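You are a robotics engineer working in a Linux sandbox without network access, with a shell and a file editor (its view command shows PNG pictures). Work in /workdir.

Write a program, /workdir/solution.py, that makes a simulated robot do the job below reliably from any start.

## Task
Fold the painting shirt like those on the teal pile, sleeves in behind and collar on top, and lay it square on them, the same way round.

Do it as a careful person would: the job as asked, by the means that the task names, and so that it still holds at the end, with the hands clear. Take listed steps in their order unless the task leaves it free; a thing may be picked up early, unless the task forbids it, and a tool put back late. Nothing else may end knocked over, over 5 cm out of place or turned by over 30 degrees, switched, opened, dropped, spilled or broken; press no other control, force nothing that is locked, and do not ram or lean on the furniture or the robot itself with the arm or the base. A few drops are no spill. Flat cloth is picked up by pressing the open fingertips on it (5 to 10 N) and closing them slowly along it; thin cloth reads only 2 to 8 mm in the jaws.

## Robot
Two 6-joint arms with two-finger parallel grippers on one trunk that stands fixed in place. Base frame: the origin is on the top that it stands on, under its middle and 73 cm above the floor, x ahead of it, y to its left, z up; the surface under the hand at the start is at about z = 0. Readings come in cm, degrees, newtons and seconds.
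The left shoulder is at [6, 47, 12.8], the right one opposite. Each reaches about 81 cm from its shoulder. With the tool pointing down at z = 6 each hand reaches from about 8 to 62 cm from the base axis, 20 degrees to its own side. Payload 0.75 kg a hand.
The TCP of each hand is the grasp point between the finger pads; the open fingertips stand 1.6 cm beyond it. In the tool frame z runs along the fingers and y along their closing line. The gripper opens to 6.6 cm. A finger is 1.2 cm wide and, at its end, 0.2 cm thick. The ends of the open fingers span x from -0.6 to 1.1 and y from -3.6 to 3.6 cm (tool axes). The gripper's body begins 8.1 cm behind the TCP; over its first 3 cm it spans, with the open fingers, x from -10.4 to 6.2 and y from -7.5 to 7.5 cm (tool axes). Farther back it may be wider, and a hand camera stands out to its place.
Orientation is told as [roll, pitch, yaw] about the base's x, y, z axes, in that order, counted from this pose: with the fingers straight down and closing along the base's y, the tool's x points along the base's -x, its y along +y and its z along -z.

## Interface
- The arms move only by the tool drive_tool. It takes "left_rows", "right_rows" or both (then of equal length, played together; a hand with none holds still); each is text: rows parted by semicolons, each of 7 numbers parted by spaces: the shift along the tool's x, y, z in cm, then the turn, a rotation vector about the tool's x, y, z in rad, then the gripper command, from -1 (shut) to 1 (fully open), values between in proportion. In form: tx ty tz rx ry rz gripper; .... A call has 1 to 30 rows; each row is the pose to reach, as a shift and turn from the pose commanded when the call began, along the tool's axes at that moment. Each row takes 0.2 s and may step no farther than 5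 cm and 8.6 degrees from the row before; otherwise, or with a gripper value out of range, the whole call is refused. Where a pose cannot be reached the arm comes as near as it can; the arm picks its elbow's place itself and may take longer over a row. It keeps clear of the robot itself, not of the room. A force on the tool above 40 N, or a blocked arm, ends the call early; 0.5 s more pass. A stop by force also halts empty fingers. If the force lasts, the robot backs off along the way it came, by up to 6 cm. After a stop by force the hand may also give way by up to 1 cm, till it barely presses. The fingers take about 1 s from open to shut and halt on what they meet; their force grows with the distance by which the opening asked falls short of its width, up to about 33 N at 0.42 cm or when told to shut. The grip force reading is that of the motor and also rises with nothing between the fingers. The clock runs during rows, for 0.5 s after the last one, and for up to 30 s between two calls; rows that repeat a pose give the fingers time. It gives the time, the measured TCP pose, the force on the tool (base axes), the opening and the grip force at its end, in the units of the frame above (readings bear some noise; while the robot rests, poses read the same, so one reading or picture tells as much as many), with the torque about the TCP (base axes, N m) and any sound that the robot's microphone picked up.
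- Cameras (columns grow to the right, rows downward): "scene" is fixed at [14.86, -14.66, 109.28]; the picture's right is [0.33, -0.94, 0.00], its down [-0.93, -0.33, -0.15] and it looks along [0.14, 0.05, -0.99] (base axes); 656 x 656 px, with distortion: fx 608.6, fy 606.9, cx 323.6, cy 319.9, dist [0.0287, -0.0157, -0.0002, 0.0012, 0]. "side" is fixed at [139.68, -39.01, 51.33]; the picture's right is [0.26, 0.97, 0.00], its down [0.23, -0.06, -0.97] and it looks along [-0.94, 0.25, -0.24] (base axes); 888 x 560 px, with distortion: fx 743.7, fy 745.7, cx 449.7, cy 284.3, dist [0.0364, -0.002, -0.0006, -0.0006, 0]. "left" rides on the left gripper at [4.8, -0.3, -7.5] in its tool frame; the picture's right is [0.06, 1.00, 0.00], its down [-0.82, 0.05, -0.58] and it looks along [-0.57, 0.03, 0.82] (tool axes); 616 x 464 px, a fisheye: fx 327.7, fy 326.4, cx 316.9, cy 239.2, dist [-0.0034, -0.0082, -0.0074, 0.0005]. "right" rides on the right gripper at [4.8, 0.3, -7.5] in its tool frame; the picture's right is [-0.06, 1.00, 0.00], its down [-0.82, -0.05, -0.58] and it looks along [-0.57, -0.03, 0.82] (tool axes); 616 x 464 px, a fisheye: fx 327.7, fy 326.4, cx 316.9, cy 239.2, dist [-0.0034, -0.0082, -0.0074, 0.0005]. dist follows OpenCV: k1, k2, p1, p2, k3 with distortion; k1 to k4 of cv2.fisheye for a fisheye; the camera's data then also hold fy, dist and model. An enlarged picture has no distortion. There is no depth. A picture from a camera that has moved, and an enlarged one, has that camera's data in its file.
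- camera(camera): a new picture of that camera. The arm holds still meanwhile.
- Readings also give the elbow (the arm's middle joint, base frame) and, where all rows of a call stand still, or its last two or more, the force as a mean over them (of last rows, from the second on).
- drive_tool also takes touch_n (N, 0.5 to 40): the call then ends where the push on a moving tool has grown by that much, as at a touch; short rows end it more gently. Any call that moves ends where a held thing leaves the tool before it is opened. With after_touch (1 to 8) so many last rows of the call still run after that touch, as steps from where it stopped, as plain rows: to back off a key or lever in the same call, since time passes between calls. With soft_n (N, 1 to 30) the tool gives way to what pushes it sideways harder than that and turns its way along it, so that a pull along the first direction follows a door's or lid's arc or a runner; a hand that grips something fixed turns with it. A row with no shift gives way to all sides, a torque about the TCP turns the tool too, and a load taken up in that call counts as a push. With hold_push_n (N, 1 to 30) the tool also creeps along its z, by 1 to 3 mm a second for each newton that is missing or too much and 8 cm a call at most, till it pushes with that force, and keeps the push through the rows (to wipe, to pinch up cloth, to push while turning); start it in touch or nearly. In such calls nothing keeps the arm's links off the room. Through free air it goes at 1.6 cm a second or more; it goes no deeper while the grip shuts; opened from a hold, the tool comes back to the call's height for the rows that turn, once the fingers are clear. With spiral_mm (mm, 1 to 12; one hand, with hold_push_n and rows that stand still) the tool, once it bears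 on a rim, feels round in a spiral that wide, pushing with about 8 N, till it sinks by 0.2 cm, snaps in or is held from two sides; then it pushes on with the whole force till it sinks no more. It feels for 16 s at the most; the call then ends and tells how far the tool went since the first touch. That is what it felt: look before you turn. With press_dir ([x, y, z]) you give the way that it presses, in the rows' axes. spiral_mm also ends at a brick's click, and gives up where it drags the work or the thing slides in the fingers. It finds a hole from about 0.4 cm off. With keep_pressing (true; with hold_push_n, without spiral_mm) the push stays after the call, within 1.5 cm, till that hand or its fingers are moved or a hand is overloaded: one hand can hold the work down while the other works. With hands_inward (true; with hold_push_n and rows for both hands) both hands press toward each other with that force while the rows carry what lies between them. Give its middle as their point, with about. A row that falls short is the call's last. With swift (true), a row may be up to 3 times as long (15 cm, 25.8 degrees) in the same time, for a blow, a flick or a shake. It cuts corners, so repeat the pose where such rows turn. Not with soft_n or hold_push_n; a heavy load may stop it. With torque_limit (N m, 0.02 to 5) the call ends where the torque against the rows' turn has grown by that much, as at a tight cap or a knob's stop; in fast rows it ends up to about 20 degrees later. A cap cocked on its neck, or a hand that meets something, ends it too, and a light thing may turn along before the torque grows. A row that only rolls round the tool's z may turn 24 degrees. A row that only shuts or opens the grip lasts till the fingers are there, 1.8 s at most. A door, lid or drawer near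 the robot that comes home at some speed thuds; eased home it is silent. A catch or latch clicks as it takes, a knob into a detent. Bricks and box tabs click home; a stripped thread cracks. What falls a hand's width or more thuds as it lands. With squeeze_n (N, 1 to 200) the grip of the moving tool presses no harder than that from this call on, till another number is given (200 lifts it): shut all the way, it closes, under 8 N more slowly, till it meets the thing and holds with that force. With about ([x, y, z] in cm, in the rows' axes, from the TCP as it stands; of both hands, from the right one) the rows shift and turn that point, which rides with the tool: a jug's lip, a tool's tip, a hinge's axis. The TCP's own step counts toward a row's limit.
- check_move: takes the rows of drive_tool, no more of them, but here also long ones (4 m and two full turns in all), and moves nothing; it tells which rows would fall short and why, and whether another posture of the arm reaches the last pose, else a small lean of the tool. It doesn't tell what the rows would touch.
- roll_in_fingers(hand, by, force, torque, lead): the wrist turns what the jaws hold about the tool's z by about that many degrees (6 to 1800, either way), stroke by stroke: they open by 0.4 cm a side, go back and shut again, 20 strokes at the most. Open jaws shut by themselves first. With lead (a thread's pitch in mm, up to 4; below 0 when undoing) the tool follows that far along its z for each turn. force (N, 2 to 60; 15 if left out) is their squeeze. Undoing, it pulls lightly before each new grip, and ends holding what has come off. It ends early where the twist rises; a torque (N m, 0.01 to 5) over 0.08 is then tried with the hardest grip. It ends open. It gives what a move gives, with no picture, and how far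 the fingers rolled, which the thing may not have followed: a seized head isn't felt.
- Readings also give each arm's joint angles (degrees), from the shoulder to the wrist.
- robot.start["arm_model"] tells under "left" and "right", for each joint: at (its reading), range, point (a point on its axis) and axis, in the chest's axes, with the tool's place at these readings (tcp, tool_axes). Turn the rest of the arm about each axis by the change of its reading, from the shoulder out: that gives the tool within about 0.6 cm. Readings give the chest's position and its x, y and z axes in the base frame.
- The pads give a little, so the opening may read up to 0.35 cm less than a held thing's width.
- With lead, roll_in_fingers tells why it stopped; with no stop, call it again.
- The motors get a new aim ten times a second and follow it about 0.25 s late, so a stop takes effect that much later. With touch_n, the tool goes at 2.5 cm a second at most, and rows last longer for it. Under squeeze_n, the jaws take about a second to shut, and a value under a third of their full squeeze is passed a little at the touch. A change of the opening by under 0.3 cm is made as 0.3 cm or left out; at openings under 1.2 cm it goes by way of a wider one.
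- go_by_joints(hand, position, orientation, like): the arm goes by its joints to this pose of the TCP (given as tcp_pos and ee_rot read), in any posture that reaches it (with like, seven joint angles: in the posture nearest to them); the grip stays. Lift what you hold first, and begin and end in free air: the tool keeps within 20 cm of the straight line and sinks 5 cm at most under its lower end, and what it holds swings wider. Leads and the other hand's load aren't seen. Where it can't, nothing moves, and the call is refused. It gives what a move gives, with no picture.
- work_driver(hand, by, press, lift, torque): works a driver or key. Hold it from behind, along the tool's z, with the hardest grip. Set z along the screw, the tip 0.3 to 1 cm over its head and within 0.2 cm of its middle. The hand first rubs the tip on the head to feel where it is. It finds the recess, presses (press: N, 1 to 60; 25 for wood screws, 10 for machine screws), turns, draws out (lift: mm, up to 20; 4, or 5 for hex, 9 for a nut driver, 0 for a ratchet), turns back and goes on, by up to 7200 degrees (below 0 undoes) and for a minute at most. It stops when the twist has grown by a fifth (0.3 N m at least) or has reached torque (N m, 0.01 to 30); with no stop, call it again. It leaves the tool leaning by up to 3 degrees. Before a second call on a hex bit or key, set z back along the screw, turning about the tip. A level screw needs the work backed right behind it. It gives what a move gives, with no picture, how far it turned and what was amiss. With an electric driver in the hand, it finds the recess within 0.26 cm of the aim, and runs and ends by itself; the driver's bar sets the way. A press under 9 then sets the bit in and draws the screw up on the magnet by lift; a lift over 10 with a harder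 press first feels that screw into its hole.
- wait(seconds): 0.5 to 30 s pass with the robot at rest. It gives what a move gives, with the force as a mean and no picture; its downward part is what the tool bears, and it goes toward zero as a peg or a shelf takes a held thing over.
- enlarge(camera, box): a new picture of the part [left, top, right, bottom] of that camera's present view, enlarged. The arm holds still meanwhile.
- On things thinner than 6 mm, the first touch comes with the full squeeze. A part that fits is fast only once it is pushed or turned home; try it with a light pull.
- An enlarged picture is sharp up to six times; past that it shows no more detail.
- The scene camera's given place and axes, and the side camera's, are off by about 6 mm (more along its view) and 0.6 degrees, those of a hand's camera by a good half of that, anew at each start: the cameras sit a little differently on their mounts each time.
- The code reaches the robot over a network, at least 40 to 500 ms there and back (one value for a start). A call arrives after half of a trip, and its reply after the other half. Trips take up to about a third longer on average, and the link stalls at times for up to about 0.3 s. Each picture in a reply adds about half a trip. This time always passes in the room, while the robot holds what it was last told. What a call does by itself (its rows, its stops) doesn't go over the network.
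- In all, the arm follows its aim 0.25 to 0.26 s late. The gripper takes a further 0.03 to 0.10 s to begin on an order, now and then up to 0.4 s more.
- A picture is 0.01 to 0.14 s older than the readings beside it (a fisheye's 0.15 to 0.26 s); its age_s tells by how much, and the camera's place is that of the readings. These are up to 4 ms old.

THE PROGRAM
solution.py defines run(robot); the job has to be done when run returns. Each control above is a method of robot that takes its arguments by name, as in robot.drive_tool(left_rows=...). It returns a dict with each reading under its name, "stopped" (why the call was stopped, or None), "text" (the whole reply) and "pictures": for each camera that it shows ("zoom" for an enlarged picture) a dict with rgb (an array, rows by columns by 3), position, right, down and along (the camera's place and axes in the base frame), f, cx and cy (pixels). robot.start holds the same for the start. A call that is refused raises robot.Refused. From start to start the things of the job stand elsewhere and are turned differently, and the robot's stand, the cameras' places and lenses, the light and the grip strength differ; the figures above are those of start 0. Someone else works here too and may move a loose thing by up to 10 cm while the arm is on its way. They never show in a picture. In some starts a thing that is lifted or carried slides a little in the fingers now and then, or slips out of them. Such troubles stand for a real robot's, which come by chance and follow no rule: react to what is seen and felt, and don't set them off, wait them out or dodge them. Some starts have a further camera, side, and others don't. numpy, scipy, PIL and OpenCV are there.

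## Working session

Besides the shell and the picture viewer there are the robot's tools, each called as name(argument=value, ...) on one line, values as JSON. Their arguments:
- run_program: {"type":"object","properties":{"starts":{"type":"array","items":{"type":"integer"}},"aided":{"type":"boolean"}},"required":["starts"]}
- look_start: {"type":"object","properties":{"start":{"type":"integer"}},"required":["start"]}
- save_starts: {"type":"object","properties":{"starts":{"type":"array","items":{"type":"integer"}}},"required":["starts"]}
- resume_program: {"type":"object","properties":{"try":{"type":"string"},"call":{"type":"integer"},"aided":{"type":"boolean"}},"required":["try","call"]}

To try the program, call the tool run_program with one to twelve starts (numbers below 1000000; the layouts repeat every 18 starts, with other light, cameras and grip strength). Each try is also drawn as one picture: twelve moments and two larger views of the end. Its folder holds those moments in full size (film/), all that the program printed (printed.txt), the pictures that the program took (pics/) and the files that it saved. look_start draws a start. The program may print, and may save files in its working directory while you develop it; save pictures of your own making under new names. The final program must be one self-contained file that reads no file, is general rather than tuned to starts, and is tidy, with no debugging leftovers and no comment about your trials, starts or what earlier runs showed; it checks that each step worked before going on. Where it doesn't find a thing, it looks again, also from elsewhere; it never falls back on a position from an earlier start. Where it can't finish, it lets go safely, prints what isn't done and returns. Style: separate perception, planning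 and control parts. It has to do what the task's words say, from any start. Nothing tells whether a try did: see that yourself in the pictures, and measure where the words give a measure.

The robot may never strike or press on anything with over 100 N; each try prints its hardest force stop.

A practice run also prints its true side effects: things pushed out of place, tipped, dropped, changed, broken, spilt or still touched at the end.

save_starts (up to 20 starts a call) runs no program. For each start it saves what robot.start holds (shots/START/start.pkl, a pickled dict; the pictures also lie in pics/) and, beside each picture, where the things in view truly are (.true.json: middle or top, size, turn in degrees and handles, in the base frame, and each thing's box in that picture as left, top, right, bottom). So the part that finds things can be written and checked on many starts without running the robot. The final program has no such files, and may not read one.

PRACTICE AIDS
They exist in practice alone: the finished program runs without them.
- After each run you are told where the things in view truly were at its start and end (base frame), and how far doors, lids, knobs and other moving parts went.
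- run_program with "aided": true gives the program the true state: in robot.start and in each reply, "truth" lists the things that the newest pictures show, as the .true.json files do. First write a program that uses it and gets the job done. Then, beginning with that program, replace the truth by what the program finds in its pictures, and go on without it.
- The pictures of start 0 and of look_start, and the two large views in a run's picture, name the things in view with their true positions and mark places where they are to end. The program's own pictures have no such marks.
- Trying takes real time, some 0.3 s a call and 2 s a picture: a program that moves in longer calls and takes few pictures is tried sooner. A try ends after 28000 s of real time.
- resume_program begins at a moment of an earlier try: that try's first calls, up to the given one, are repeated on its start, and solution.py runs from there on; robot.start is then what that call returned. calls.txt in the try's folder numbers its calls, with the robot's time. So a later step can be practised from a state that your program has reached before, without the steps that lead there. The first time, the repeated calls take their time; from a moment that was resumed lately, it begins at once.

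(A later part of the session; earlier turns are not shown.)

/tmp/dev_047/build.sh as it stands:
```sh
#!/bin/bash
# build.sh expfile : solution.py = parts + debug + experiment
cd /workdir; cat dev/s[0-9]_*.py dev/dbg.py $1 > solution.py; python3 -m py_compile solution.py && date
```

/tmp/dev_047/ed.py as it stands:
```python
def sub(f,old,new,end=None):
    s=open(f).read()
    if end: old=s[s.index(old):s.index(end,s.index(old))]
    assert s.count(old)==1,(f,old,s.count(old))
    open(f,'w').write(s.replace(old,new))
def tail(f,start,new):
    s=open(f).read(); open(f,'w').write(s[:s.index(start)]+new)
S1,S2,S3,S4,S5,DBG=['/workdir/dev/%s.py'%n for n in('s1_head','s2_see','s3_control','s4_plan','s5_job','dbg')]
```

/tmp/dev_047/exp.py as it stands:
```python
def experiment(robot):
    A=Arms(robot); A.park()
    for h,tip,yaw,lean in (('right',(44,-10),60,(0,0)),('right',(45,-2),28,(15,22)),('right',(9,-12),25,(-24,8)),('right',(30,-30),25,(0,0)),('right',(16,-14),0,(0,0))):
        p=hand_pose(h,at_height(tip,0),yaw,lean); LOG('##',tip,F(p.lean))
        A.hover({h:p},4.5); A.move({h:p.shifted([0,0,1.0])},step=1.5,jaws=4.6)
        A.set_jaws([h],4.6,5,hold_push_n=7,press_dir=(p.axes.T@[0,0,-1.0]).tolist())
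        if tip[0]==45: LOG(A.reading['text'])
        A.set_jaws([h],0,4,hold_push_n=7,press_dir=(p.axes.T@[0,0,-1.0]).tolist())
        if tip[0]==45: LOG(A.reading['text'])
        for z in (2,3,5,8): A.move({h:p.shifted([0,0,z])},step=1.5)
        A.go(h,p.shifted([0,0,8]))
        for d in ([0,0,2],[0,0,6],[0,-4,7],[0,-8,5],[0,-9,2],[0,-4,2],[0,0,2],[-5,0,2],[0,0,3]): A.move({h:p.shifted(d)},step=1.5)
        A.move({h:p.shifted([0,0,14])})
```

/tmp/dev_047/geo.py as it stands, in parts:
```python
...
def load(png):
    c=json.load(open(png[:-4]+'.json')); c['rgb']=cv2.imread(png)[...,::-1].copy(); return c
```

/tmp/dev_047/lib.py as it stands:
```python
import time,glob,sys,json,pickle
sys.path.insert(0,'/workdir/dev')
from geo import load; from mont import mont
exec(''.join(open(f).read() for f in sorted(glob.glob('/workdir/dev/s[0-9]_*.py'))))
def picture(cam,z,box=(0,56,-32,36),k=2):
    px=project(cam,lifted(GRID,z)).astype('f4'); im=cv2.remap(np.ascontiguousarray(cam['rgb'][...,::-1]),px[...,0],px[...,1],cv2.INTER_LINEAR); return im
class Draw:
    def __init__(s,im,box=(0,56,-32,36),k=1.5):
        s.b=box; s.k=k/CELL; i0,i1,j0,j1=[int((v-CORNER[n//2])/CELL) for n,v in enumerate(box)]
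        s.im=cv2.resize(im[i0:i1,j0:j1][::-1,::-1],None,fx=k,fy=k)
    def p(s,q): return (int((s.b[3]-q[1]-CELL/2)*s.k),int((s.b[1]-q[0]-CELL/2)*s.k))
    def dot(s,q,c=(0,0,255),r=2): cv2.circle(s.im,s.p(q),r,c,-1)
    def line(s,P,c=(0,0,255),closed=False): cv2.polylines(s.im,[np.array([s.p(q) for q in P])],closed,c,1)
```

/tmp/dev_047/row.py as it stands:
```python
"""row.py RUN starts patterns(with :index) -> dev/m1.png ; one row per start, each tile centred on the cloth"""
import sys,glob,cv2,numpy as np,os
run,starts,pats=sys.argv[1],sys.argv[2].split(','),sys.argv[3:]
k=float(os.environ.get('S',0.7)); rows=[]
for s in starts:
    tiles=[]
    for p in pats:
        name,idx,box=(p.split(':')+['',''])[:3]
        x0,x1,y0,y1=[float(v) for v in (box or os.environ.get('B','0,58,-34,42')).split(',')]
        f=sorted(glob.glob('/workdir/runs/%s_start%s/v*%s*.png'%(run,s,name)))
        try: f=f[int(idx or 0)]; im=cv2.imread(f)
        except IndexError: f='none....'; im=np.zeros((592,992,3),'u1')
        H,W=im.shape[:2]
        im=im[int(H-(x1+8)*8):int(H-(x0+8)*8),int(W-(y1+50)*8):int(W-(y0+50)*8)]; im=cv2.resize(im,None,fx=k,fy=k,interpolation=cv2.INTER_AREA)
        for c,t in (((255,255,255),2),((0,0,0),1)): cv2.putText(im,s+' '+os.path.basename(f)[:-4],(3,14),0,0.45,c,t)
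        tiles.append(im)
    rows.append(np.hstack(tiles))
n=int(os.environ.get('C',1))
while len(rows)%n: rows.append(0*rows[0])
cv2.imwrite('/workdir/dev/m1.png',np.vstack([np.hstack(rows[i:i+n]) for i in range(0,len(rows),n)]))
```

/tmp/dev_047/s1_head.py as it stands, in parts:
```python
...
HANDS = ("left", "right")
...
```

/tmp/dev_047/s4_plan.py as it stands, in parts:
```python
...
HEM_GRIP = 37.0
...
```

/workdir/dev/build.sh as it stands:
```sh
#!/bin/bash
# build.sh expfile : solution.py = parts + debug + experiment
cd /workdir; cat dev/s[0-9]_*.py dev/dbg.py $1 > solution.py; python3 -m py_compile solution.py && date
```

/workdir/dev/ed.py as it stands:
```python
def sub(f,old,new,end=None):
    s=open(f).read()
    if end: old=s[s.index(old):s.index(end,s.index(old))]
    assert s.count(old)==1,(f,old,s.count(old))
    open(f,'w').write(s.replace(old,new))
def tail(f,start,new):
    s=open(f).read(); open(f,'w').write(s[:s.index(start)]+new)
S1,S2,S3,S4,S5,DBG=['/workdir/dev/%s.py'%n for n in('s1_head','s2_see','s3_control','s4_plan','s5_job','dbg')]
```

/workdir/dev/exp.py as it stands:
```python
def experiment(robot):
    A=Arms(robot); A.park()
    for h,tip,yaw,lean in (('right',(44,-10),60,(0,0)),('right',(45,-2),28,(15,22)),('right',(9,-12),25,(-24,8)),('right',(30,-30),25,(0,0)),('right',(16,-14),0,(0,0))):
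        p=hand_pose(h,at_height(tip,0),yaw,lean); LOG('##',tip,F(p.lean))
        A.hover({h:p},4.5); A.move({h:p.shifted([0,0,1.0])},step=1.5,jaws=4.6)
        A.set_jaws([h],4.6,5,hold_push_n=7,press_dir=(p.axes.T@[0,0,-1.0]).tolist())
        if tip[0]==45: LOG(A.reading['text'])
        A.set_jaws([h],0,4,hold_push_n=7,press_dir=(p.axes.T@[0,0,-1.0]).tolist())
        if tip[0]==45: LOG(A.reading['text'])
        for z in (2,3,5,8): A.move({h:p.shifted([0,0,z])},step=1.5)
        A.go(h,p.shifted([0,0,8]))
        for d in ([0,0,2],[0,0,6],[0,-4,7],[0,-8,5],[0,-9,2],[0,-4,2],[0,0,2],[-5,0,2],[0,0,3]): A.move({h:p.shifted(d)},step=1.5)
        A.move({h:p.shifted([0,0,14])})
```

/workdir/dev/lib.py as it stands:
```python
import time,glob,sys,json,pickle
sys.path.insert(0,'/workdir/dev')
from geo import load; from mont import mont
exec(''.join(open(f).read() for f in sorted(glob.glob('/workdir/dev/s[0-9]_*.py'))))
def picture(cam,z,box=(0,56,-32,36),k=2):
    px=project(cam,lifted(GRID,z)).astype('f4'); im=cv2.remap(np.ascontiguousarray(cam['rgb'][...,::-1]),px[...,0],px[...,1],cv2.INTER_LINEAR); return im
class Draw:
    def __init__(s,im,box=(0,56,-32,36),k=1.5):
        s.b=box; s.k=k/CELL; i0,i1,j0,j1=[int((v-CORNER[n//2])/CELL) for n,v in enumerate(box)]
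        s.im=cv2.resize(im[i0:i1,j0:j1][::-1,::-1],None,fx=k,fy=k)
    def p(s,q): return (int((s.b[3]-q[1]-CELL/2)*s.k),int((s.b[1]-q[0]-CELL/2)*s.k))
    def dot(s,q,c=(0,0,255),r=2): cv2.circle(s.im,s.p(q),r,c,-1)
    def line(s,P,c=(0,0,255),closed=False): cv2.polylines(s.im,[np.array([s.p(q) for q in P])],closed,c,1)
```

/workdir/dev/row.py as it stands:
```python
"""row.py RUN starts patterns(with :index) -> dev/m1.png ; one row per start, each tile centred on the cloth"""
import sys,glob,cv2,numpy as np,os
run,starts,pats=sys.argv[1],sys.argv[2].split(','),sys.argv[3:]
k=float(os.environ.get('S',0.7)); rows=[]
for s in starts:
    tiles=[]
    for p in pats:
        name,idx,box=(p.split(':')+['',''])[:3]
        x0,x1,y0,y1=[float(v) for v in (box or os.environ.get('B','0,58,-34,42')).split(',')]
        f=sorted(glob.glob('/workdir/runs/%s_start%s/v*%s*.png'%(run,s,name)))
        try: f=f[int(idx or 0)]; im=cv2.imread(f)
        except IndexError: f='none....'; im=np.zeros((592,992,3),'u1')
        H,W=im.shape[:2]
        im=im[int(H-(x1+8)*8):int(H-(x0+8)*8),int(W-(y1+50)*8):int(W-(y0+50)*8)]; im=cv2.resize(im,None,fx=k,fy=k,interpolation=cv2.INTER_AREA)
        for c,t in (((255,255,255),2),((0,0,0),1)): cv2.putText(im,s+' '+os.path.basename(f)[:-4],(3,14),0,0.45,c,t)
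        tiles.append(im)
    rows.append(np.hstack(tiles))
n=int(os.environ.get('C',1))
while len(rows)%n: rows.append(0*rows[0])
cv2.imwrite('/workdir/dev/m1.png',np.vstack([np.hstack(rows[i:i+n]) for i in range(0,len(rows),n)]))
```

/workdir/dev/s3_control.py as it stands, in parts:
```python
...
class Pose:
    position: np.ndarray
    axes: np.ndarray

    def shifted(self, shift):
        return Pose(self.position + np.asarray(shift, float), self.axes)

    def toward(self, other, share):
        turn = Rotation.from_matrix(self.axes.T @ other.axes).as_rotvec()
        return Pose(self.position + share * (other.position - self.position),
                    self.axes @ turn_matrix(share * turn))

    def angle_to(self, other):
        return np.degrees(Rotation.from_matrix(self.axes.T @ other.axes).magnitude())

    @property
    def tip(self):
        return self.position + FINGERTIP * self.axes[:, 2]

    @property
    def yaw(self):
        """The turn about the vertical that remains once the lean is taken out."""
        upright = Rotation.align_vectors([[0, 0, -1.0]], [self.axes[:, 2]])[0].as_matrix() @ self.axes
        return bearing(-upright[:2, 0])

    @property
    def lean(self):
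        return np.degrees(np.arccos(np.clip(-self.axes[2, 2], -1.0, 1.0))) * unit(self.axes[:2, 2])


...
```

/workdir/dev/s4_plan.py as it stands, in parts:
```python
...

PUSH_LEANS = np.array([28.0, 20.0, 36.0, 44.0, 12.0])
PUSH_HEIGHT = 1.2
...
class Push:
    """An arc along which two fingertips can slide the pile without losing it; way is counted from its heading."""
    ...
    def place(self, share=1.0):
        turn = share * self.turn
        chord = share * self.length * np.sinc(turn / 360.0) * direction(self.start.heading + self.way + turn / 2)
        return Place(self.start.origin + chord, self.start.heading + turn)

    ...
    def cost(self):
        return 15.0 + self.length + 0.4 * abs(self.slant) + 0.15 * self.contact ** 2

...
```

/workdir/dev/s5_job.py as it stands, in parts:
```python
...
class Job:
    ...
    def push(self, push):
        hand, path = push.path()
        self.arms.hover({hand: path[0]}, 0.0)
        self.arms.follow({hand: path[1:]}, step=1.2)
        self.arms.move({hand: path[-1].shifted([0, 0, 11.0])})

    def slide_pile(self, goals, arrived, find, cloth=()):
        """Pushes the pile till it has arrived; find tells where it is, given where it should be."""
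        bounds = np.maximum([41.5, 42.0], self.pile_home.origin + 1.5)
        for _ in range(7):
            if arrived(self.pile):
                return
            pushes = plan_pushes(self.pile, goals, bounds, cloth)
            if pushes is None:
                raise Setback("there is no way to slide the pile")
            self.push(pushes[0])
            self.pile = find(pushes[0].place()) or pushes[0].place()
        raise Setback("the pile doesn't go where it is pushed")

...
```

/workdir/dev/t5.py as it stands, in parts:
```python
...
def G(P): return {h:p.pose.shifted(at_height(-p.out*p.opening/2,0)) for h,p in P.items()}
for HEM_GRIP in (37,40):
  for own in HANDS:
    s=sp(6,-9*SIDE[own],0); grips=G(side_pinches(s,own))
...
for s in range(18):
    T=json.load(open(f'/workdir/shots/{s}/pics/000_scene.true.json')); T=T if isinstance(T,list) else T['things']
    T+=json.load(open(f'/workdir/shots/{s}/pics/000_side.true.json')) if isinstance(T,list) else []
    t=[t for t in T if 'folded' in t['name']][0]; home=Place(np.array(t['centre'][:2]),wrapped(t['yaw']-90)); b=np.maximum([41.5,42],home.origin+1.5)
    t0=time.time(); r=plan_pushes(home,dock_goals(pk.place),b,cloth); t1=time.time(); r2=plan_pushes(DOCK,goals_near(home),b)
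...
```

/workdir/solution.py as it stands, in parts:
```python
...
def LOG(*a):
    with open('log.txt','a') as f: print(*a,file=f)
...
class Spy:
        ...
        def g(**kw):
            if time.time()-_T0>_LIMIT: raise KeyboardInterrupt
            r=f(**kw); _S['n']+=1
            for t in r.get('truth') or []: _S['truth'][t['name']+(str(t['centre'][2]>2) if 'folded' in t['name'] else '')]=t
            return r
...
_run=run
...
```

```bash
cd /workdir/dev; head -c 400 ../shots/0/pics/000_side.true.json; python3 - <<'E'
from ed import *
f='t5.py'
sub(f,"for HEM_GRIP in (37,40):\n  for own in HANDS:","import lib\nfor lib.HEM_GRIP in (40,):\n  for own in HANDS:")
sub(f,"    T=json.load","    T=sum([[v for v in (lambda d: d if isinstance(d,list) else [x for y in d.values() if isinstance(y,list) for x in y])(json.load(open(f'/workdir/shots/{s}/pics/000_{c}.true.json'))) if isinstance(v,dict)] for c in ('scene','side','left')],[])\n",end="    t=[t for")
E
python3 t5.py | (head -8; echo; tail -18)
```

```text
{"time_s": 0.0, "things": [{"name": "teal painting shirt", "centre": [31.2, 23.9, 3.2], "corners": [[41.8, 21.7, 0.2], [22.1, 32.0, 0.4], [20.2, 26.7, 0.4], [38.4, 13.4, 0.8]], "top_z": 11.1, "own_corners": [[23.6, 21.7, 0.1], [30.5, 24.1, 0.1], [38.2, 15.3, 0.1], [24.2, 30.2, 0.1]], "lies_open": 0.2, "neck": [39.9, 23.5, 0.5], "box": [586, 339, 691, 427]}, {"name": "folded teal shirt", "centre": fold left
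  gap [11.6, 11.6, 12.0, 12.2, 12.0, 9.0, 7.2, 6.6, 7.7, 8.8]
   left mast 6.0 floor 7.2 yaw 6 6 [[17.0, 13.0, 0.0], [17.0, -7.0, 2.0]] lean [0, 0, 0, 4, 7, 11, 15, 18, 22, 24]
   right mast 18.9 floor 3.9 yaw 28 28 [[47.0, 4.0, 0.0], [47.0, 2.0, 2.0]] lean [34, 34, 43, 43, 40, 37, 34, 34, 34, 34]
fold right
  gap [11.5, 11.6, 12.0, 12.1, 11.9, 8.9, 7.1, 6.5, 7.6, 8.7]
   right mast 5.3 floor 7.2 yaw -6 -6 [[17.0, -13.0, 0.0], [17.0, 7.0, 2.0]] lean [0, 0, 0, 4, 7, 11, 15, 18, 22, 24]
   left mast 22.8 floor 3.9 yaw -28 -28 [[47.0, -4.0, 0.0], [47.0, -2.0, 2.0]] lean [34, 34, 43, 43, 40, 37, 34, 34, 34, 34]
```

```bash
cd /workdir/dev; python3 t5.py 2>&1| tail -18
```

```text
0 [34. 48. 14.] l28 w-90 s-15 l50 t12 c2.3 0.0  <<>>  r28 w90 s0 l27 t-32 c1.5 | l28 w90 s-2 l26 t21 c-0.7 0.3
1 [31. 48. -8.] l28 w-90 s0 l51 t34 c-0.7 0.0  <<>>  r28 w90 s0 l23 t-28 c1.5 | l12 w90 s11 l30 t-5 c-1.7 0.4
2 [ 31.  43. -12.] l28 w-90 s-1 l44 t42 c-1.0 0.0  <<>>  r28 w90 s0 l23 t-28 c1.5 | l12 w90 s14 l25 t-9 c-1.9 0.5
3 [39. 35. -6.] l28 w-90 s-12 l37 t32 c0.9 0.0  <<>>  r28 w90 s0 l21 t-25 c1.5 | l12 w90 s-12 l19 t-6 c2.5 0.4
4 [31. 38. -2.] l28 w-90 s-2 l41 t28 c-0.5 0.0  <<>>  r28 w90 s0 l23 t-28 c1.5 | l12 w90 s11 l20 t1 c-1.9 0.4
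5 [ 28.  35. -10.] l28 w-90 s3 l36 t40 c-2.0 0.0  <<>>  r44 w90 s6 l41 t-35 c-0.0 0.0
6 [41. 52.  9.] l28 w-90 s-20 l54 t17 c3.2 0.0  <<>>  r28 w90 s0 l19 t-46 c3.1 | l12 w90 s-1 l38 t35 c-0.9 0.3
7 [32. 36. -8.] l28 w-90 s0 l38 t34 c-1.0 0.0  <<>>  r28 w90 s0 l23 t-28 c1.5 | l12 w90 s10 l18 t-5 c-1.3 0.4
8 [38. 41.  4.] l28 w-90 s-15 l43 t22 c1.9 0.0  <<>>  r28 w90 s0 l27 t-32 c1.5 | l28 w90 s-10 l19 t11 c0.9 0.3
9 [ 39.  51. -24.] l28 w-90 s-2 l54 t50 c-0.8 0.0  <<>>  r28 w90 s0 l21 t-25 c1.5 | l12 w90 s4 l35 t-24 c0.2 0.3
10 [32. 46.  2.] l28 w-90 s-7 l48 t24 c0.6 0.0  <<>>  r28 w90 s0 l21 t-25 c1.5 | l12 w90 s2 l30 t2 c-0.4 0.3
11 [32. 39. 20.] l28 w-90 s-14 l42 t6 c2.3 0.0  <<>>  r28 w90 s0 l25 t-30 c1.5 | l20 w90 s0 l18 t25 c-1.7 0.3
12 [ 34.  43. -25.] l28 w-90 s1 l45 t55 c-1.9 0.0  <<>>  r28 w90 s0 l23 t-28 c1.5 | l12 w90 s14 l25 t-22 c-1.3 0.4
13 [30. 40. -8.] l28 w-90 s1 l43 t34 c-1.2 0.0  <<>>  r28 w90 s0 l23 t-28 c1.5 | l12 w90 s14 l22 t-5 c-2.2 0.5
14 [35. 39. 14.] l28 w-90 s-15 l41 t12 c2.3 0.0  <<>>  r28 w90 s0 l27 t-32 c1.5 | l28 w90 s-4 l17 t21 c-0.9 0.3
15 [ 34.  38. -22.] l28 w-90 s0 l39 t52 c-1.7 0.0  <<>>  r28 w90 s0 l21 t-25 c1.5 | l12 w90 s10 l22 t-22 c-0.5 0.3
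16 [31. 41.  4.] l28 w-90 s-6 l43 t22 c0.3 0.0  <<>>  r28 w90 s0 l23 t-28 c1.5 | l12 w90 s6 l23 t7 c-1.5 0.3
17 [36. 46. -1.] l28 w-90 s-9 l48 t27 c0.9 0.0  <<>>  r28 w90 s0 l25 t-30 c1.5 | l28 w90 s0 l25 t4 c-0.2 0.3
```

```bash
cd /workdir/dev; python3 - <<'E'
from ed import *
sub(S4,"PUSH_LEANS = np.array([28.0, 20.0, 36.0, 44.0, 12.0])","PUSH_LEANS = (28.0, 20.0, 36.0, 44.0)")
sub(S4,"    @property\n    def slant(self):",'''    def first_part(self):
        """As much of the push as can be made without a look."""
        share = 1.0 if self.length < 32.0 else 1.0 - 20.0 / self.length
        return Push(self.start, self.way, share * self.length, share * self.turn)

    @property
    def slant(self):''')
sub(S4,"0.4 * abs(self.slant)","0.06 * self.slant ** 2")
sub(S5,'''            self.push(pushes[0])
            self.pile = find(pushes[0].place()) or pushes[0].place()''','''            push = pushes[0].first_part()
            self.push(push)
            self.pile = find(push.place()) or push.place()''')
sub(S5,"for _ in range(7):\n            if arrived","for _ in range(9):\n            if arrived")
E
python3 t5.py 2>&1| tail -18
cat > var.py <<'E'
import os
_FP=%s
def START(robot):
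    p=np.array(robot.start['pictures']['scene']['position'])
    k=min(_FP,key=lambda k:np.linalg.norm(p-_FP[k])); return k if np.linalg.norm(p-_FP[k])<0.02 else -1
E
python3 - <<'E'
import pickle
d={s:[round(float(v),2) for v in pickle.load(open(f'/workdir/shots/{s}/start.pkl','rb'))['pictures']['scene']['position']] for s in range(18)}
s=open('/workdir/dev/var.py').read()%d; open('/workdir/dev/var.py','w').write(s); print(d)
E
```

```text
0 [34. 48. 14.] l28 w-90 s-10 l51 t8 c1.5 0.0  <<>>  r28 w90 s0 l27 t-32 c1.5 | l28 w90 s-2 l26 t21 c-0.7 0.3
1 [31. 48. -8.] l28 w-90 s0 l51 t34 c-0.7 0.0  <<>>  r28 w90 s0 l25 t-30 c1.5 | l20 w90 s13 l28 t-3 c-2.1 1.1
2 [ 31.  43. -12.] l28 w-90 s-1 l44 t42 c-1.0 0.0  <<>>  r28 w90 s0 l25 t-30 c1.5 | l20 w90 s13 l23 t-7 c-1.9 2.0
3 [39. 35. -6.] l28 w-90 s-7 l38 t31 c0.2 0.0  <<>>  r28 w90 s0 l23 t-28 c1.5 | l20 w90 s-9 l17 t-3 c1.8 0.8
4 [31. 38. -2.] l28 w-90 s-2 l41 t28 c-0.5 0.0  <<>>  r28 w90 s0 l25 t-30 c1.5 | l20 w90 s9 l18 t3 c-1.9 1.1
5 [ 28.  35. -10.] l28 w-90 s3 l36 t40 c-2.0 0.0  <<>>  r44 w90 s6 l41 t-35 c-0.0 0.0
6 [41. 52.  9.] l28 w-90 s-12 l57 t9 c1.9 0.0  <<>>  r28 w90 s0 l21 t-50 c3.1 | l20 w90 s3 l37 t39 c-2.0 0.5
7 [32. 36. -8.] l28 w-90 s0 l38 t34 c-1.0 0.0  <<>>  r28 w90 s0 l25 t-30 c1.5 | l20 w90 s8 l15 t-3 c-1.1 0.8
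8 [38. 41.  4.] l28 w-90 s-9 l44 t18 c1.1 0.0  <<>>  r28 w90 s0 l27 t-32 c1.5 | l28 w90 s-10 l19 t11 c0.9 0.4
9 [ 39.  51. -24.] l28 w-90 s-2 l54 t50 c-0.8 0.0  <<>>  r28 w90 s0 l23 t-28 c1.5 | l20 w90 s4 l33 t-21 c0.0 0.3
10 [32. 46.  2.] l28 w-90 s-7 l48 t24 c0.6 0.0  <<>>  r28 w90 s0 l25 t-30 c1.5 | l20 w90 s5 l26 t7 c-1.2 0.3
11 [32. 39. 20.] l28 w-90 s-9 l43 t2 c1.5 0.0  <<>>  r28 w90 s0 l25 t-30 c1.5 | l20 w90 s0 l18 t25 c-1.7 0.3
12 [ 34.  43. -25.] l28 w-90 s1 l45 t55 c-1.9 0.0  <<>>  r28 w90 s0 l25 t-30 c1.5 | l20 w90 s13 l23 t-20 c-1.1 1.9
13 [30. 40. -8.] l28 w-90 s1 l43 t34 c-1.2 0.0  <<>>  r28 w90 s0 l25 t-30 c1.5 | l20 w90 s14 l20 t-3 c-2.2 2.3
14 [35. 39. 14.] l28 w-90 s-9 l42 t8 c1.4 0.0  <<>>  r28 w90 s0 l27 t-32 c1.5 | l28 w90 s-4 l17 t21 c-0.9 0.3
15 [ 34.  38. -22.] l28 w-90 s0 l39 t52 c-1.7 0.0  <<>>  r28 w90 s0 l23 t-28 c1.5 | l20 w90 s8 l20 t-19 c-0.2 0.6
16 [31. 41.  4.] l28 w-90 s-6 l43 t22 c0.3 0.0  <<>>  r28 w90 s0 l25 t-30 c1.5 | l20 w90 s8 l21 t9 c-2.1 0.4
17 [36. 46. -1.] l28 w-90 s-7 l47 t27 c0.5 0.0  <<>>  r28 w90 s0 l25 t-30 c1.5 | l28 w90 s0 l25 t4 c-0.2 0.3
{0: [14.86, -14.66, 109.28], 1: [-0.96, -0.22, 110.61], 2: [11.9, 16.52, 116.32], 3: [-7.65, 8.43, 136.4], 4: [-2.18, 5.75, 107.18], 5: [-3.74, 10.3, 106.59], 6: [16.48, 12.44, 114.14], 7: [8.49, 17.46, 88.36], 8: [-5.85, 14.39, 105.68], 9: [-8.29, -11.41, 103.61], 10: [-0.38, 0.68, 113.34], 11: [6.02, 8.12, 89.16], 12: [-3.02, 6.51, 105.41], 13: [-4.51, 3.42, 109.61], 14: [-7.17, 11.01, 144.82], 15: [6.53, 20.49, 88.11], 16: [-4.22, 19.62, 105.92], 17: [14.99, -0.91, 113.63]}
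```

```bash
cd /workdir; cat dev/var.py > dev/exp.py; cat >> dev/exp.py <<'E'
def experiment(robot):
    s=START(robot); g=globals()
    g['HEM_GRIP'],g['HEM_STROKE'],g['HEM_LINE']=[(40,2,9.3),(40,0,9.3),(37,2,9.9),(40,2,9.9),(40,0,9.9),(37,0,9.3),(37,2,9.3),(40,1,9.6),(37,0,9.9),(39,1,9.6),(37,1,9.6),(38,1,9.6)][s%12]
    LOG('VARIANT',s,HEM_GRIP,HEM_STROKE,HEM_LINE,os.getcwd()); _run(robot)
E
dev/build.sh dev/exp.py; python3 -m pyflakes solution.py 2>/dev/null | head; grep -n "PUSH_HAND\|PUSH_LEAN\b\|FIRM_GRIP\|TRAIL\|LANE_START\|PRESS_DEPTH\|fold_pinch\|climb_path\b" solution.py
```

```text
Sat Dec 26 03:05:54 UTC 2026
```

run_program(starts=[0,1,2,3,4,5,6,7,8,9,10,11], aided=true)

```text
start 0: the program ran to its end; ended at 472 s after 230 calls; force stops 0; side effects: smock pile was pushed out of place; picture: runs/050_start0/film.png
truly, at the start (base frame, cm): teal painting shirt middle [31.2, 23.9, 3.2], its own corners (two of the hem, then the upper outer ends) [[23.6, 21.7, 0.1], [30.5, 24.1, 0.1], [38.2, 15.3, 0.1], [24.2, 30.2, 0.1]], the middle of its top edge [39.9, 23.5, 0.5], 20% lying open; folded teal shirt middle [34.0, 47.7, 3.1], turned 104.0 degrees; folded teal shirt middle [33.0, 46.5, 1.0], turned 101.0 degrees
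truly, at the end (base frame, cm): teal painting shirt middle [36.5, 53.5, 4.8], its own corners (two of the hem, then the upper outer ends) [[28.3, 45.3, 5.9], [25.5, 59.1, 3.5], [34.7, 55.4, 3.6], [38.1, 52.4, 4.3]], the middle of its top edge [26.3, 51.1, 4.1], 29% lying open; folded teal shirt middle [36.0, 50.9, 3.0], turned 102.0 degrees; folded teal shirt middle [37.2, 41.1, 1.0], turned 106.0 degrees

start 1: the program ran to its end; ended at 295 s after 167 calls; force stops 1, the hardest at 40 N; side effects: smock pile was pushed out of place; picture: runs/050_start1/film.png
truly, at the start (base frame, cm): teal painting shirt middle [30.0, 26.1, 3.2], its own corners (two of the hem, then the upper outer ends) [[22.1, 25.6, 0.1], [29.3, 26.5, 0.1], [35.0, 16.3, 0.1], [24.4, 33.8, 0.1]], the middle of its top edge [38.4, 23.9, 0.5], 20% lying open; folded teal shirt middle [30.8, 48.1, 3.1], turned 82.0 degrees; folded teal shirt middle [29.8, 48.5, 1.0], turned 79.0 degrees
truly, at the end (base frame, cm): teal painting shirt middle [12.5, -14.1, 1.6], its own corners (two of the hem, then the upper outer ends) [[3.7, -21.7, 1.4], [3.6, -7.8, 0.6], [9.6, -12.2, 0.5], [15.4, -14.6, 1.2]], the middle of its top edge [1.7, -16.9, 0.2], 27% lying open; folded teal shirt middle [28.3, 16.2, 3.1], turned 93.0 degrees; folded teal shirt middle [27.2, 15.7, 1.0], turned 93.0 degrees
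EXC Setback('stopped in row 3 (left hand): the force on the tool passed its limit at 40 N (the readings are from after the stop); the commanded pose is now the measured one')

start 2: the program ran to its end; ended at 291 s after 139 calls; force stops 0; side effects: none; picture: runs/050_start2/film.png
truly, at the start (base frame, cm): teal painting shirt middle [16.0, 6.2, 3.2], its own corners (two of the hem, then the upper outer ends) [[8.3, 4.5, 0.1], [15.3, 6.4, 0.1], [22.5, -2.8, 0.1], [9.4, 12.9, 0.1]], the middle of its top edge [24.7, 5.3, 0.5], 20% lying open; folded teal shirt middle [31.0, 43.1, 3.1], turned 78.0 degrees; folded teal shirt middle [30.0, 43.3, 1.0], turned 75.0 degrees
truly, at the end (base frame, cm): teal painting shirt middle [28.8, 3.4, 0.4], its own corners (two of the hem, then the upper outer ends) [[49.0, 17.8, -1.9], [48.7, -10.0, -3.4], [22.5, -13.4, 0.1], [19.1, 24.0, 0.3]], the middle of its top edge [9.9, 1.0, 0.2], 85% lying open; folded teal shirt middle [30.0, 43.3, 1.0], turned 75.0 degrees; folded teal shirt middle [31.0, 43.1, 3.1], turned 78.0 degrees
EXC Setback("the shirt doesn't lie open")

start 3: the program ran to its end; ended at 290 s after 171 calls; force stops 0; side effects: smock is still touched; picture: runs/050_start3/film.png
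truly, at the start (base frame, cm): teal painting shirt middle [25.5, 18.0, 3.2], its own corners (two of the hem, then the upper outer ends) [[17.6, 19.1, 0.1], [24.9, 18.4, 0.1], [28.4, 7.3, 0.1], [21.6, 26.6, 0.1]], the middle of its top edge [33.2, 14.1, 0.5], 21% lying open; folded teal shirt middle [39.3, 34.9, 3.1], turned 84.0 degrees; folded teal shirt middle [38.3, 35.2, 1.0], turned 81.0 degrees
truly, at the end (base frame, cm): teal painting shirt middle [30.4, -2.7, 1.7], its own corners (two of the hem, then the upper outer ends) [[35.7, 6.5, 0.9], [41.4, -2.2, 1.0], [27.5, -6.3, 1.6], [32.0, 1.3, 0.5]], the middle of its top edge [40.3, 2.0, 0.8], 29% lying open; folded teal shirt middle [39.3, 34.9, 3.1], turned 84.0 degrees; folded teal shirt middle [38.3, 35.2, 1.0], turned 81.0 degrees
Spreading anew: stopped in row 4 (right hand): the held thing left the tool; the commanded pose is now the measured one
EXC Setback('the way is out of reach')

start 4: the program ran to its end; ended at 475 s after 284 calls; force stops 0; side effects: smock pile was pushed out of place; smock pile was pushed out of place; picture: runs/050_start4/film.png
truly, at the start (base frame, cm): teal painting shirt middle [21.5, 17.4, 3.2], its own corners (two of the hem, then the upper outer ends) [[13.6, 17.7, 0.1], [20.9, 17.8, 0.1], [25.4, 7.1, 0.1], [16.8, 25.6, 0.1]], the middle of its top edge [29.6, 14.3, 0.5], 20% lying open; folded teal shirt middle [31.0, 38.4, 3.1], turned 88.0 degrees; folded teal shirt middle [30.0, 38.3, 1.0], turned 85.0 degrees
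truly, at the end (base frame, cm): teal painting shirt middle [9.5, -14.3, 1.5], its own corners (two of the hem, then the upper outer ends) [[-0.2, -18.5, 1.8], [0.3, -10.0, 1.1], [7.3, -12.6, 1.2], [9.5, -14.5, 0.5]], the middle of its top edge [0.1, -14.2, 0.6], 26% lying open; folded teal shirt middle [29.6, -6.0, 2.6], turned 105.0 degrees; folded teal shirt middle [44.0, -9.0, 1.0], turned 100.0 degrees
EXC Setback('the jaws take no cloth')

start 5: the program ran to its end; ended at 306 s after 154 calls; force stops 0; side effects: smock is still touched; picture: runs/050_start5/film.png
truly, at the start (base frame, cm): teal painting shirt middle [32.0, 9.0, 3.2], its own corners (two of the hem, then the upper outer ends) [[24.1, 8.9, 0.1], [31.4, 9.4, 0.1], [36.6, -1.0, 0.1], [26.8, 16.9, 0.1]], the middle of its top edge [40.3, 6.4, 0.5], 20% lying open; folded teal shirt middle [28.5, 34.7, 3.1], turned 80.0 degrees; folded teal shirt middle [27.5, 35.0, 1.0], turned 77.0 degrees
truly, at the end (base frame, cm): teal painting shirt middle [30.5, -3.5, 2.0], its own corners (two of the hem, then the upper outer ends) [[36.0, 6.5, 1.6], [40.5, -7.3, 2.0], [34.1, -0.7, 0.5], [28.7, -4.9, 0.9]], the middle of its top edge [38.5, 1.8, 0.4], 25% lying open; folded teal shirt middle [28.5, 34.7, 3.1], turned 80.0 degrees; folded teal shirt middle [27.5, 35.0, 1.0], turned 77.0 degrees; scented lotus leaflet middle [9.3, 84.8, 8.3], turned 90.0 degrees
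EXC Setback('the way is out of reach')

start 6: the program ran to its end; ended at 358 s after 196 calls; force stops 0; side effects: smock is still touched; picture: runs/050_start6/film.png
truly, at the start (base frame, cm): teal painting shirt middle [27.3, 27.1, 3.2], its own corners (two of the hem, then the upper outer ends) [[19.9, 29.9, 0.1], [26.9, 27.7, 0.1], [27.9, 16.1, 0.1], [25.4, 36.4, 0.1]], the middle of its top edge [34.1, 21.7, 0.5], 20% lying open; folded teal shirt middle [41.0, 52.1, 3.1], turned 99.0 degrees; folded teal shirt middle [39.9, 51.0, 1.0], turned 96.0 degrees
truly, at the end (base frame, cm): teal painting shirt middle [33.6, 2.9, 2.5], its own corners (two of the hem, then the upper outer ends) [[42.8, 4.4, 1.4], [42.8, -2.2, 0.9], [33.4, -4.4, 1.5], [31.7, 0.9, 1.1]], the middle of its top edge [43.0, 2.1, 1.0], 25% lying open; folded teal shirt middle [41.0, 52.1, 3.1], turned 99.0 degrees; folded teal shirt middle [39.9, 51.0, 1.0], turned 96.0 degrees
EXC Setback('the way is out of reach')

start 7: the program ran to its end; ended at 380 s after 218 calls; force stops 0; side effects: smock is still touched; picture: runs/050_start7/film.png
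truly, at the start (base frame, cm): teal painting shirt middle [34.7, 10.2, 3.2], its own corners (two of the hem, then the upper outer ends) [[27.2, 13.0, 0.1], [34.2, 10.8, 0.1], [35.2, -0.8, 0.1], [32.8, 19.5, 0.1]], the middle of its top edge [41.4, 4.7, 0.5], 20% lying open; folded teal shirt middle [32.5, 35.8, 3.1], turned 82.0 degrees; folded teal shirt middle [31.5, 36.2, 1.0], turned 79.0 degrees
truly, at the end (base frame, cm): teal painting shirt middle [26.6, 6.5, 0.7], its own corners (two of the hem, then the upper outer ends) [[48.3, 12.1, 2.7], [48.4, 1.4, 1.1], [14.3, 8.2, 2.0], [16.7, 8.4, 0.7]], the middle of its top edge [7.2, 7.6, 0.7], 55% lying open; folded teal shirt middle [31.5, 36.2, 1.0], turned 79.0 degrees; folded teal shirt middle [32.5, 35.8, 3.1], turned 82.0 degrees
EXC Setback("stopped in row 2 (right hand): the arm was blocked (hand on the robot's body); the commanded pose is now the measured one")

start 8: the program ran to its end; ended at 273 s after 159 calls; force stops 0; side effects: smock is still touched; picture: runs/050_start8/film.png
truly, at the start (base frame, cm): teal painting shirt middle [22.6, 19.9, 3.2], its own corners (two of the hem, then the upper outer ends) [[14.7, 19.4, 0.1], [21.9, 20.3, 0.1], [27.7, 10.2, 0.1], [17.0, 27.5, 0.1]], the middle of its top edge [31.0, 17.8, 0.5], 20% lying open; folded teal shirt middle [38.3, 40.7, 3.1], turned 94.0 degrees; folded teal shirt middle [37.1, 40.1, 1.0], turned 91.0 degrees
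truly, at the end (base frame, cm): teal painting shirt middle [30.8, -1.9, 1.8], its own corners (two of the hem, then the upper outer ends) [[35.8, 6.6, 1.0], [41.5, -8.0, 1.9], [32.5, -4.6, 0.5], [31.0, -2.1, 0.5]], the middle of its top edge [39.6, 4.6, 0.2], 27% lying open; folded teal shirt middle [38.3, 40.7, 3.1], turned 94.0 degrees; folded teal shirt middle [37.1, 40.1, 1.0], turned 91.0 degrees
EXC Setback('the way is out of reach')

start 9: the program ran to its end; ended at 300 s after 161 calls; force stops 0; side effects: smock is still touched; picture: runs/050_start9/film.png
truly, at the start (base frame, cm): teal painting shirt middle [27.6, 25.2, 3.2], its own corners (two of the hem, then the upper outer ends) [[19.8, 23.6, 0.1], [26.8, 25.4, 0.1], [33.9, 16.1, 0.1], [21.0, 32.0, 0.1]], the middle of its top edge [36.2, 24.1, 0.5], 20% lying open; folded teal shirt middle [38.9, 50.9, 3.1], turned 66.0 degrees; folded teal shirt middle [38.0, 50.5, 1.0], turned 63.0 degrees
truly, at the end (base frame, cm): teal painting shirt middle [33.7, 4.4, 1.7], its own corners (two of the hem, then the upper outer ends) [[43.7, 6.6, 0.8], [43.7, -0.4, 0.9], [28.8, 5.5, 1.4], [35.9, 6.2, 0.5]], the middle of its top edge [44.4, 3.1, 0.7], 27% lying open; folded teal shirt middle [38.9, 50.9, 3.1], turned 66.0 degrees; folded teal shirt middle [38.0, 50.5, 1.0], turned 63.0 degrees
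EXC Setback('the way is out of reach')

start 10: the program ran to its end; ended at 299 s after 167 calls; force stops 0; side effects: smock is still touched; picture: runs/050_start10/film.png
truly, at the start (base frame, cm): teal painting shirt middle [19.6, 10.9, 3.2], its own corners (two of the hem, then the upper outer ends) [[12.2, 13.8, 0.1], [19.1, 11.5, 0.1], [19.9, -0.1, 0.1], [17.8, 20.2, 0.1]], the middle of its top edge [26.2, 5.4, 0.5], 21% lying open; folded teal shirt middle [32.5, 46.0, 3.1], turned 92.0 degrees; folded teal shirt middle [31.5, 45.6, 1.0], turned 89.0 degrees
truly, at the end (base frame, cm): teal painting shirt middle [34.6, 3.2, 2.1], its own corners (two of the hem, then the upper outer ends) [[38.8, 15.0, 2.5], [43.0, -4.3, 1.1], [34.8, 2.0, 2.0], [37.7, 9.4, 0.5]], the middle of its top edge [44.7, 0.6, 0.8], 27% lying open; folded teal shirt middle [32.5, 46.0, 3.1], turned 92.0 degrees; folded teal shirt middle [31.5, 45.6, 1.0], turned 89.0 degrees
EXC Setback('the way is out of reach')

start 11: the program ran to its end; ended at 174 s after 98 calls; force stops 0; side effects: none; picture: runs/050_start11/film.png
truly, at the start (base frame, cm): teal painting shirt middle [23.2, 17.7, 3.2], its own corners (two of the hem, then the upper outer ends) [[15.4, 19.3, 0.1], [22.7, 18.2, 0.1], [25.5, 6.9, 0.1], [19.8, 26.6, 0.1]], the middle of its top edge [30.8, 13.4, 0.5], 20% lying open; folded teal shirt middle [32.1, 39.4, 3.1], turned 110.0 degrees; folded teal shirt middle [31.2, 38.5, 1.0], turned 107.0 degrees
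truly, at the end (base frame, cm): teal painting shirt middle [28.0, -17.6, 0.5], its own corners (two of the hem, then the upper outer ends) [[42.5, 4.1, 0.2], [45.4, -18.6, 0.5], [28.5, -42.3, 1.3], [9.1, -0.4, 1.1]], the middle of its top edge [11.8, -25.8, 0.2], 90% lying open; folded teal shirt middle [32.1, 39.4, 3.1], turned 110.0 degrees; folded teal shirt middle [31.2, 38.5, 1.0], turned 107.0 degrees
Spreading anew: the left hand can't reach [ 8.4 -9.7  0. ]
Spreading anew: the left hand can't reach [ 8.4 -9.7  0. ]
Spreading anew: the left hand can't reach [ 8.4 -9.5  0. ]
Spreading anew: the left hand can't reach [ 8.4 -9.3  0. ]
EXC Setback("the shirt doesn't lie open")
```

```bash
cd /workdir; head -1 runs/050_start3/log.txt; S=0.5 C=2 python3 dev/row.py 050 0,1,3,4,5,6,7,8,9,10 fold_side:1:0,58,-30,30 slide_shirt:-1:0,58,-24,40 fold_in_half:0:0,58,-18,24 turn_packet:0:0,58,-18,24; cp dev/m1.png dev/m2.png; grep -h "pinched" runs/050_start*/log.txt | awk '{print $NF}' | sort | uniq -c | tr '\n' ' '
```

```text
VARIANT 3 40 2 9.9 /workdir/runs/050_start3
     12 o0.00       1 o0.08       1 o0.12       1 o0.16       1 o0.17       2 o0.18       1 o0.19       2 o0.20       2 o0.21       3 o0.22       6 o0.23       5 o0.24       2 o0.26      15 o0.27       4 o0.28       4 o0.29       4 o0.30       9 o0.31       1 o0.32       1 o0.33      13 o0.34       6 o0.35       8 o0.36       3 o0.37       4 o0.38       5 o0.39       5 o0.41       8 o0.42       1 o0.43       4 o0.44       4 o0.46       3 o0.47       6 o0.48       3 o0.49       1 o0.50       2 o0.51       3 o0.55       2 o0.60       1 o0.61       1 o0.68       2 o0.70       1 o0.74 
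```

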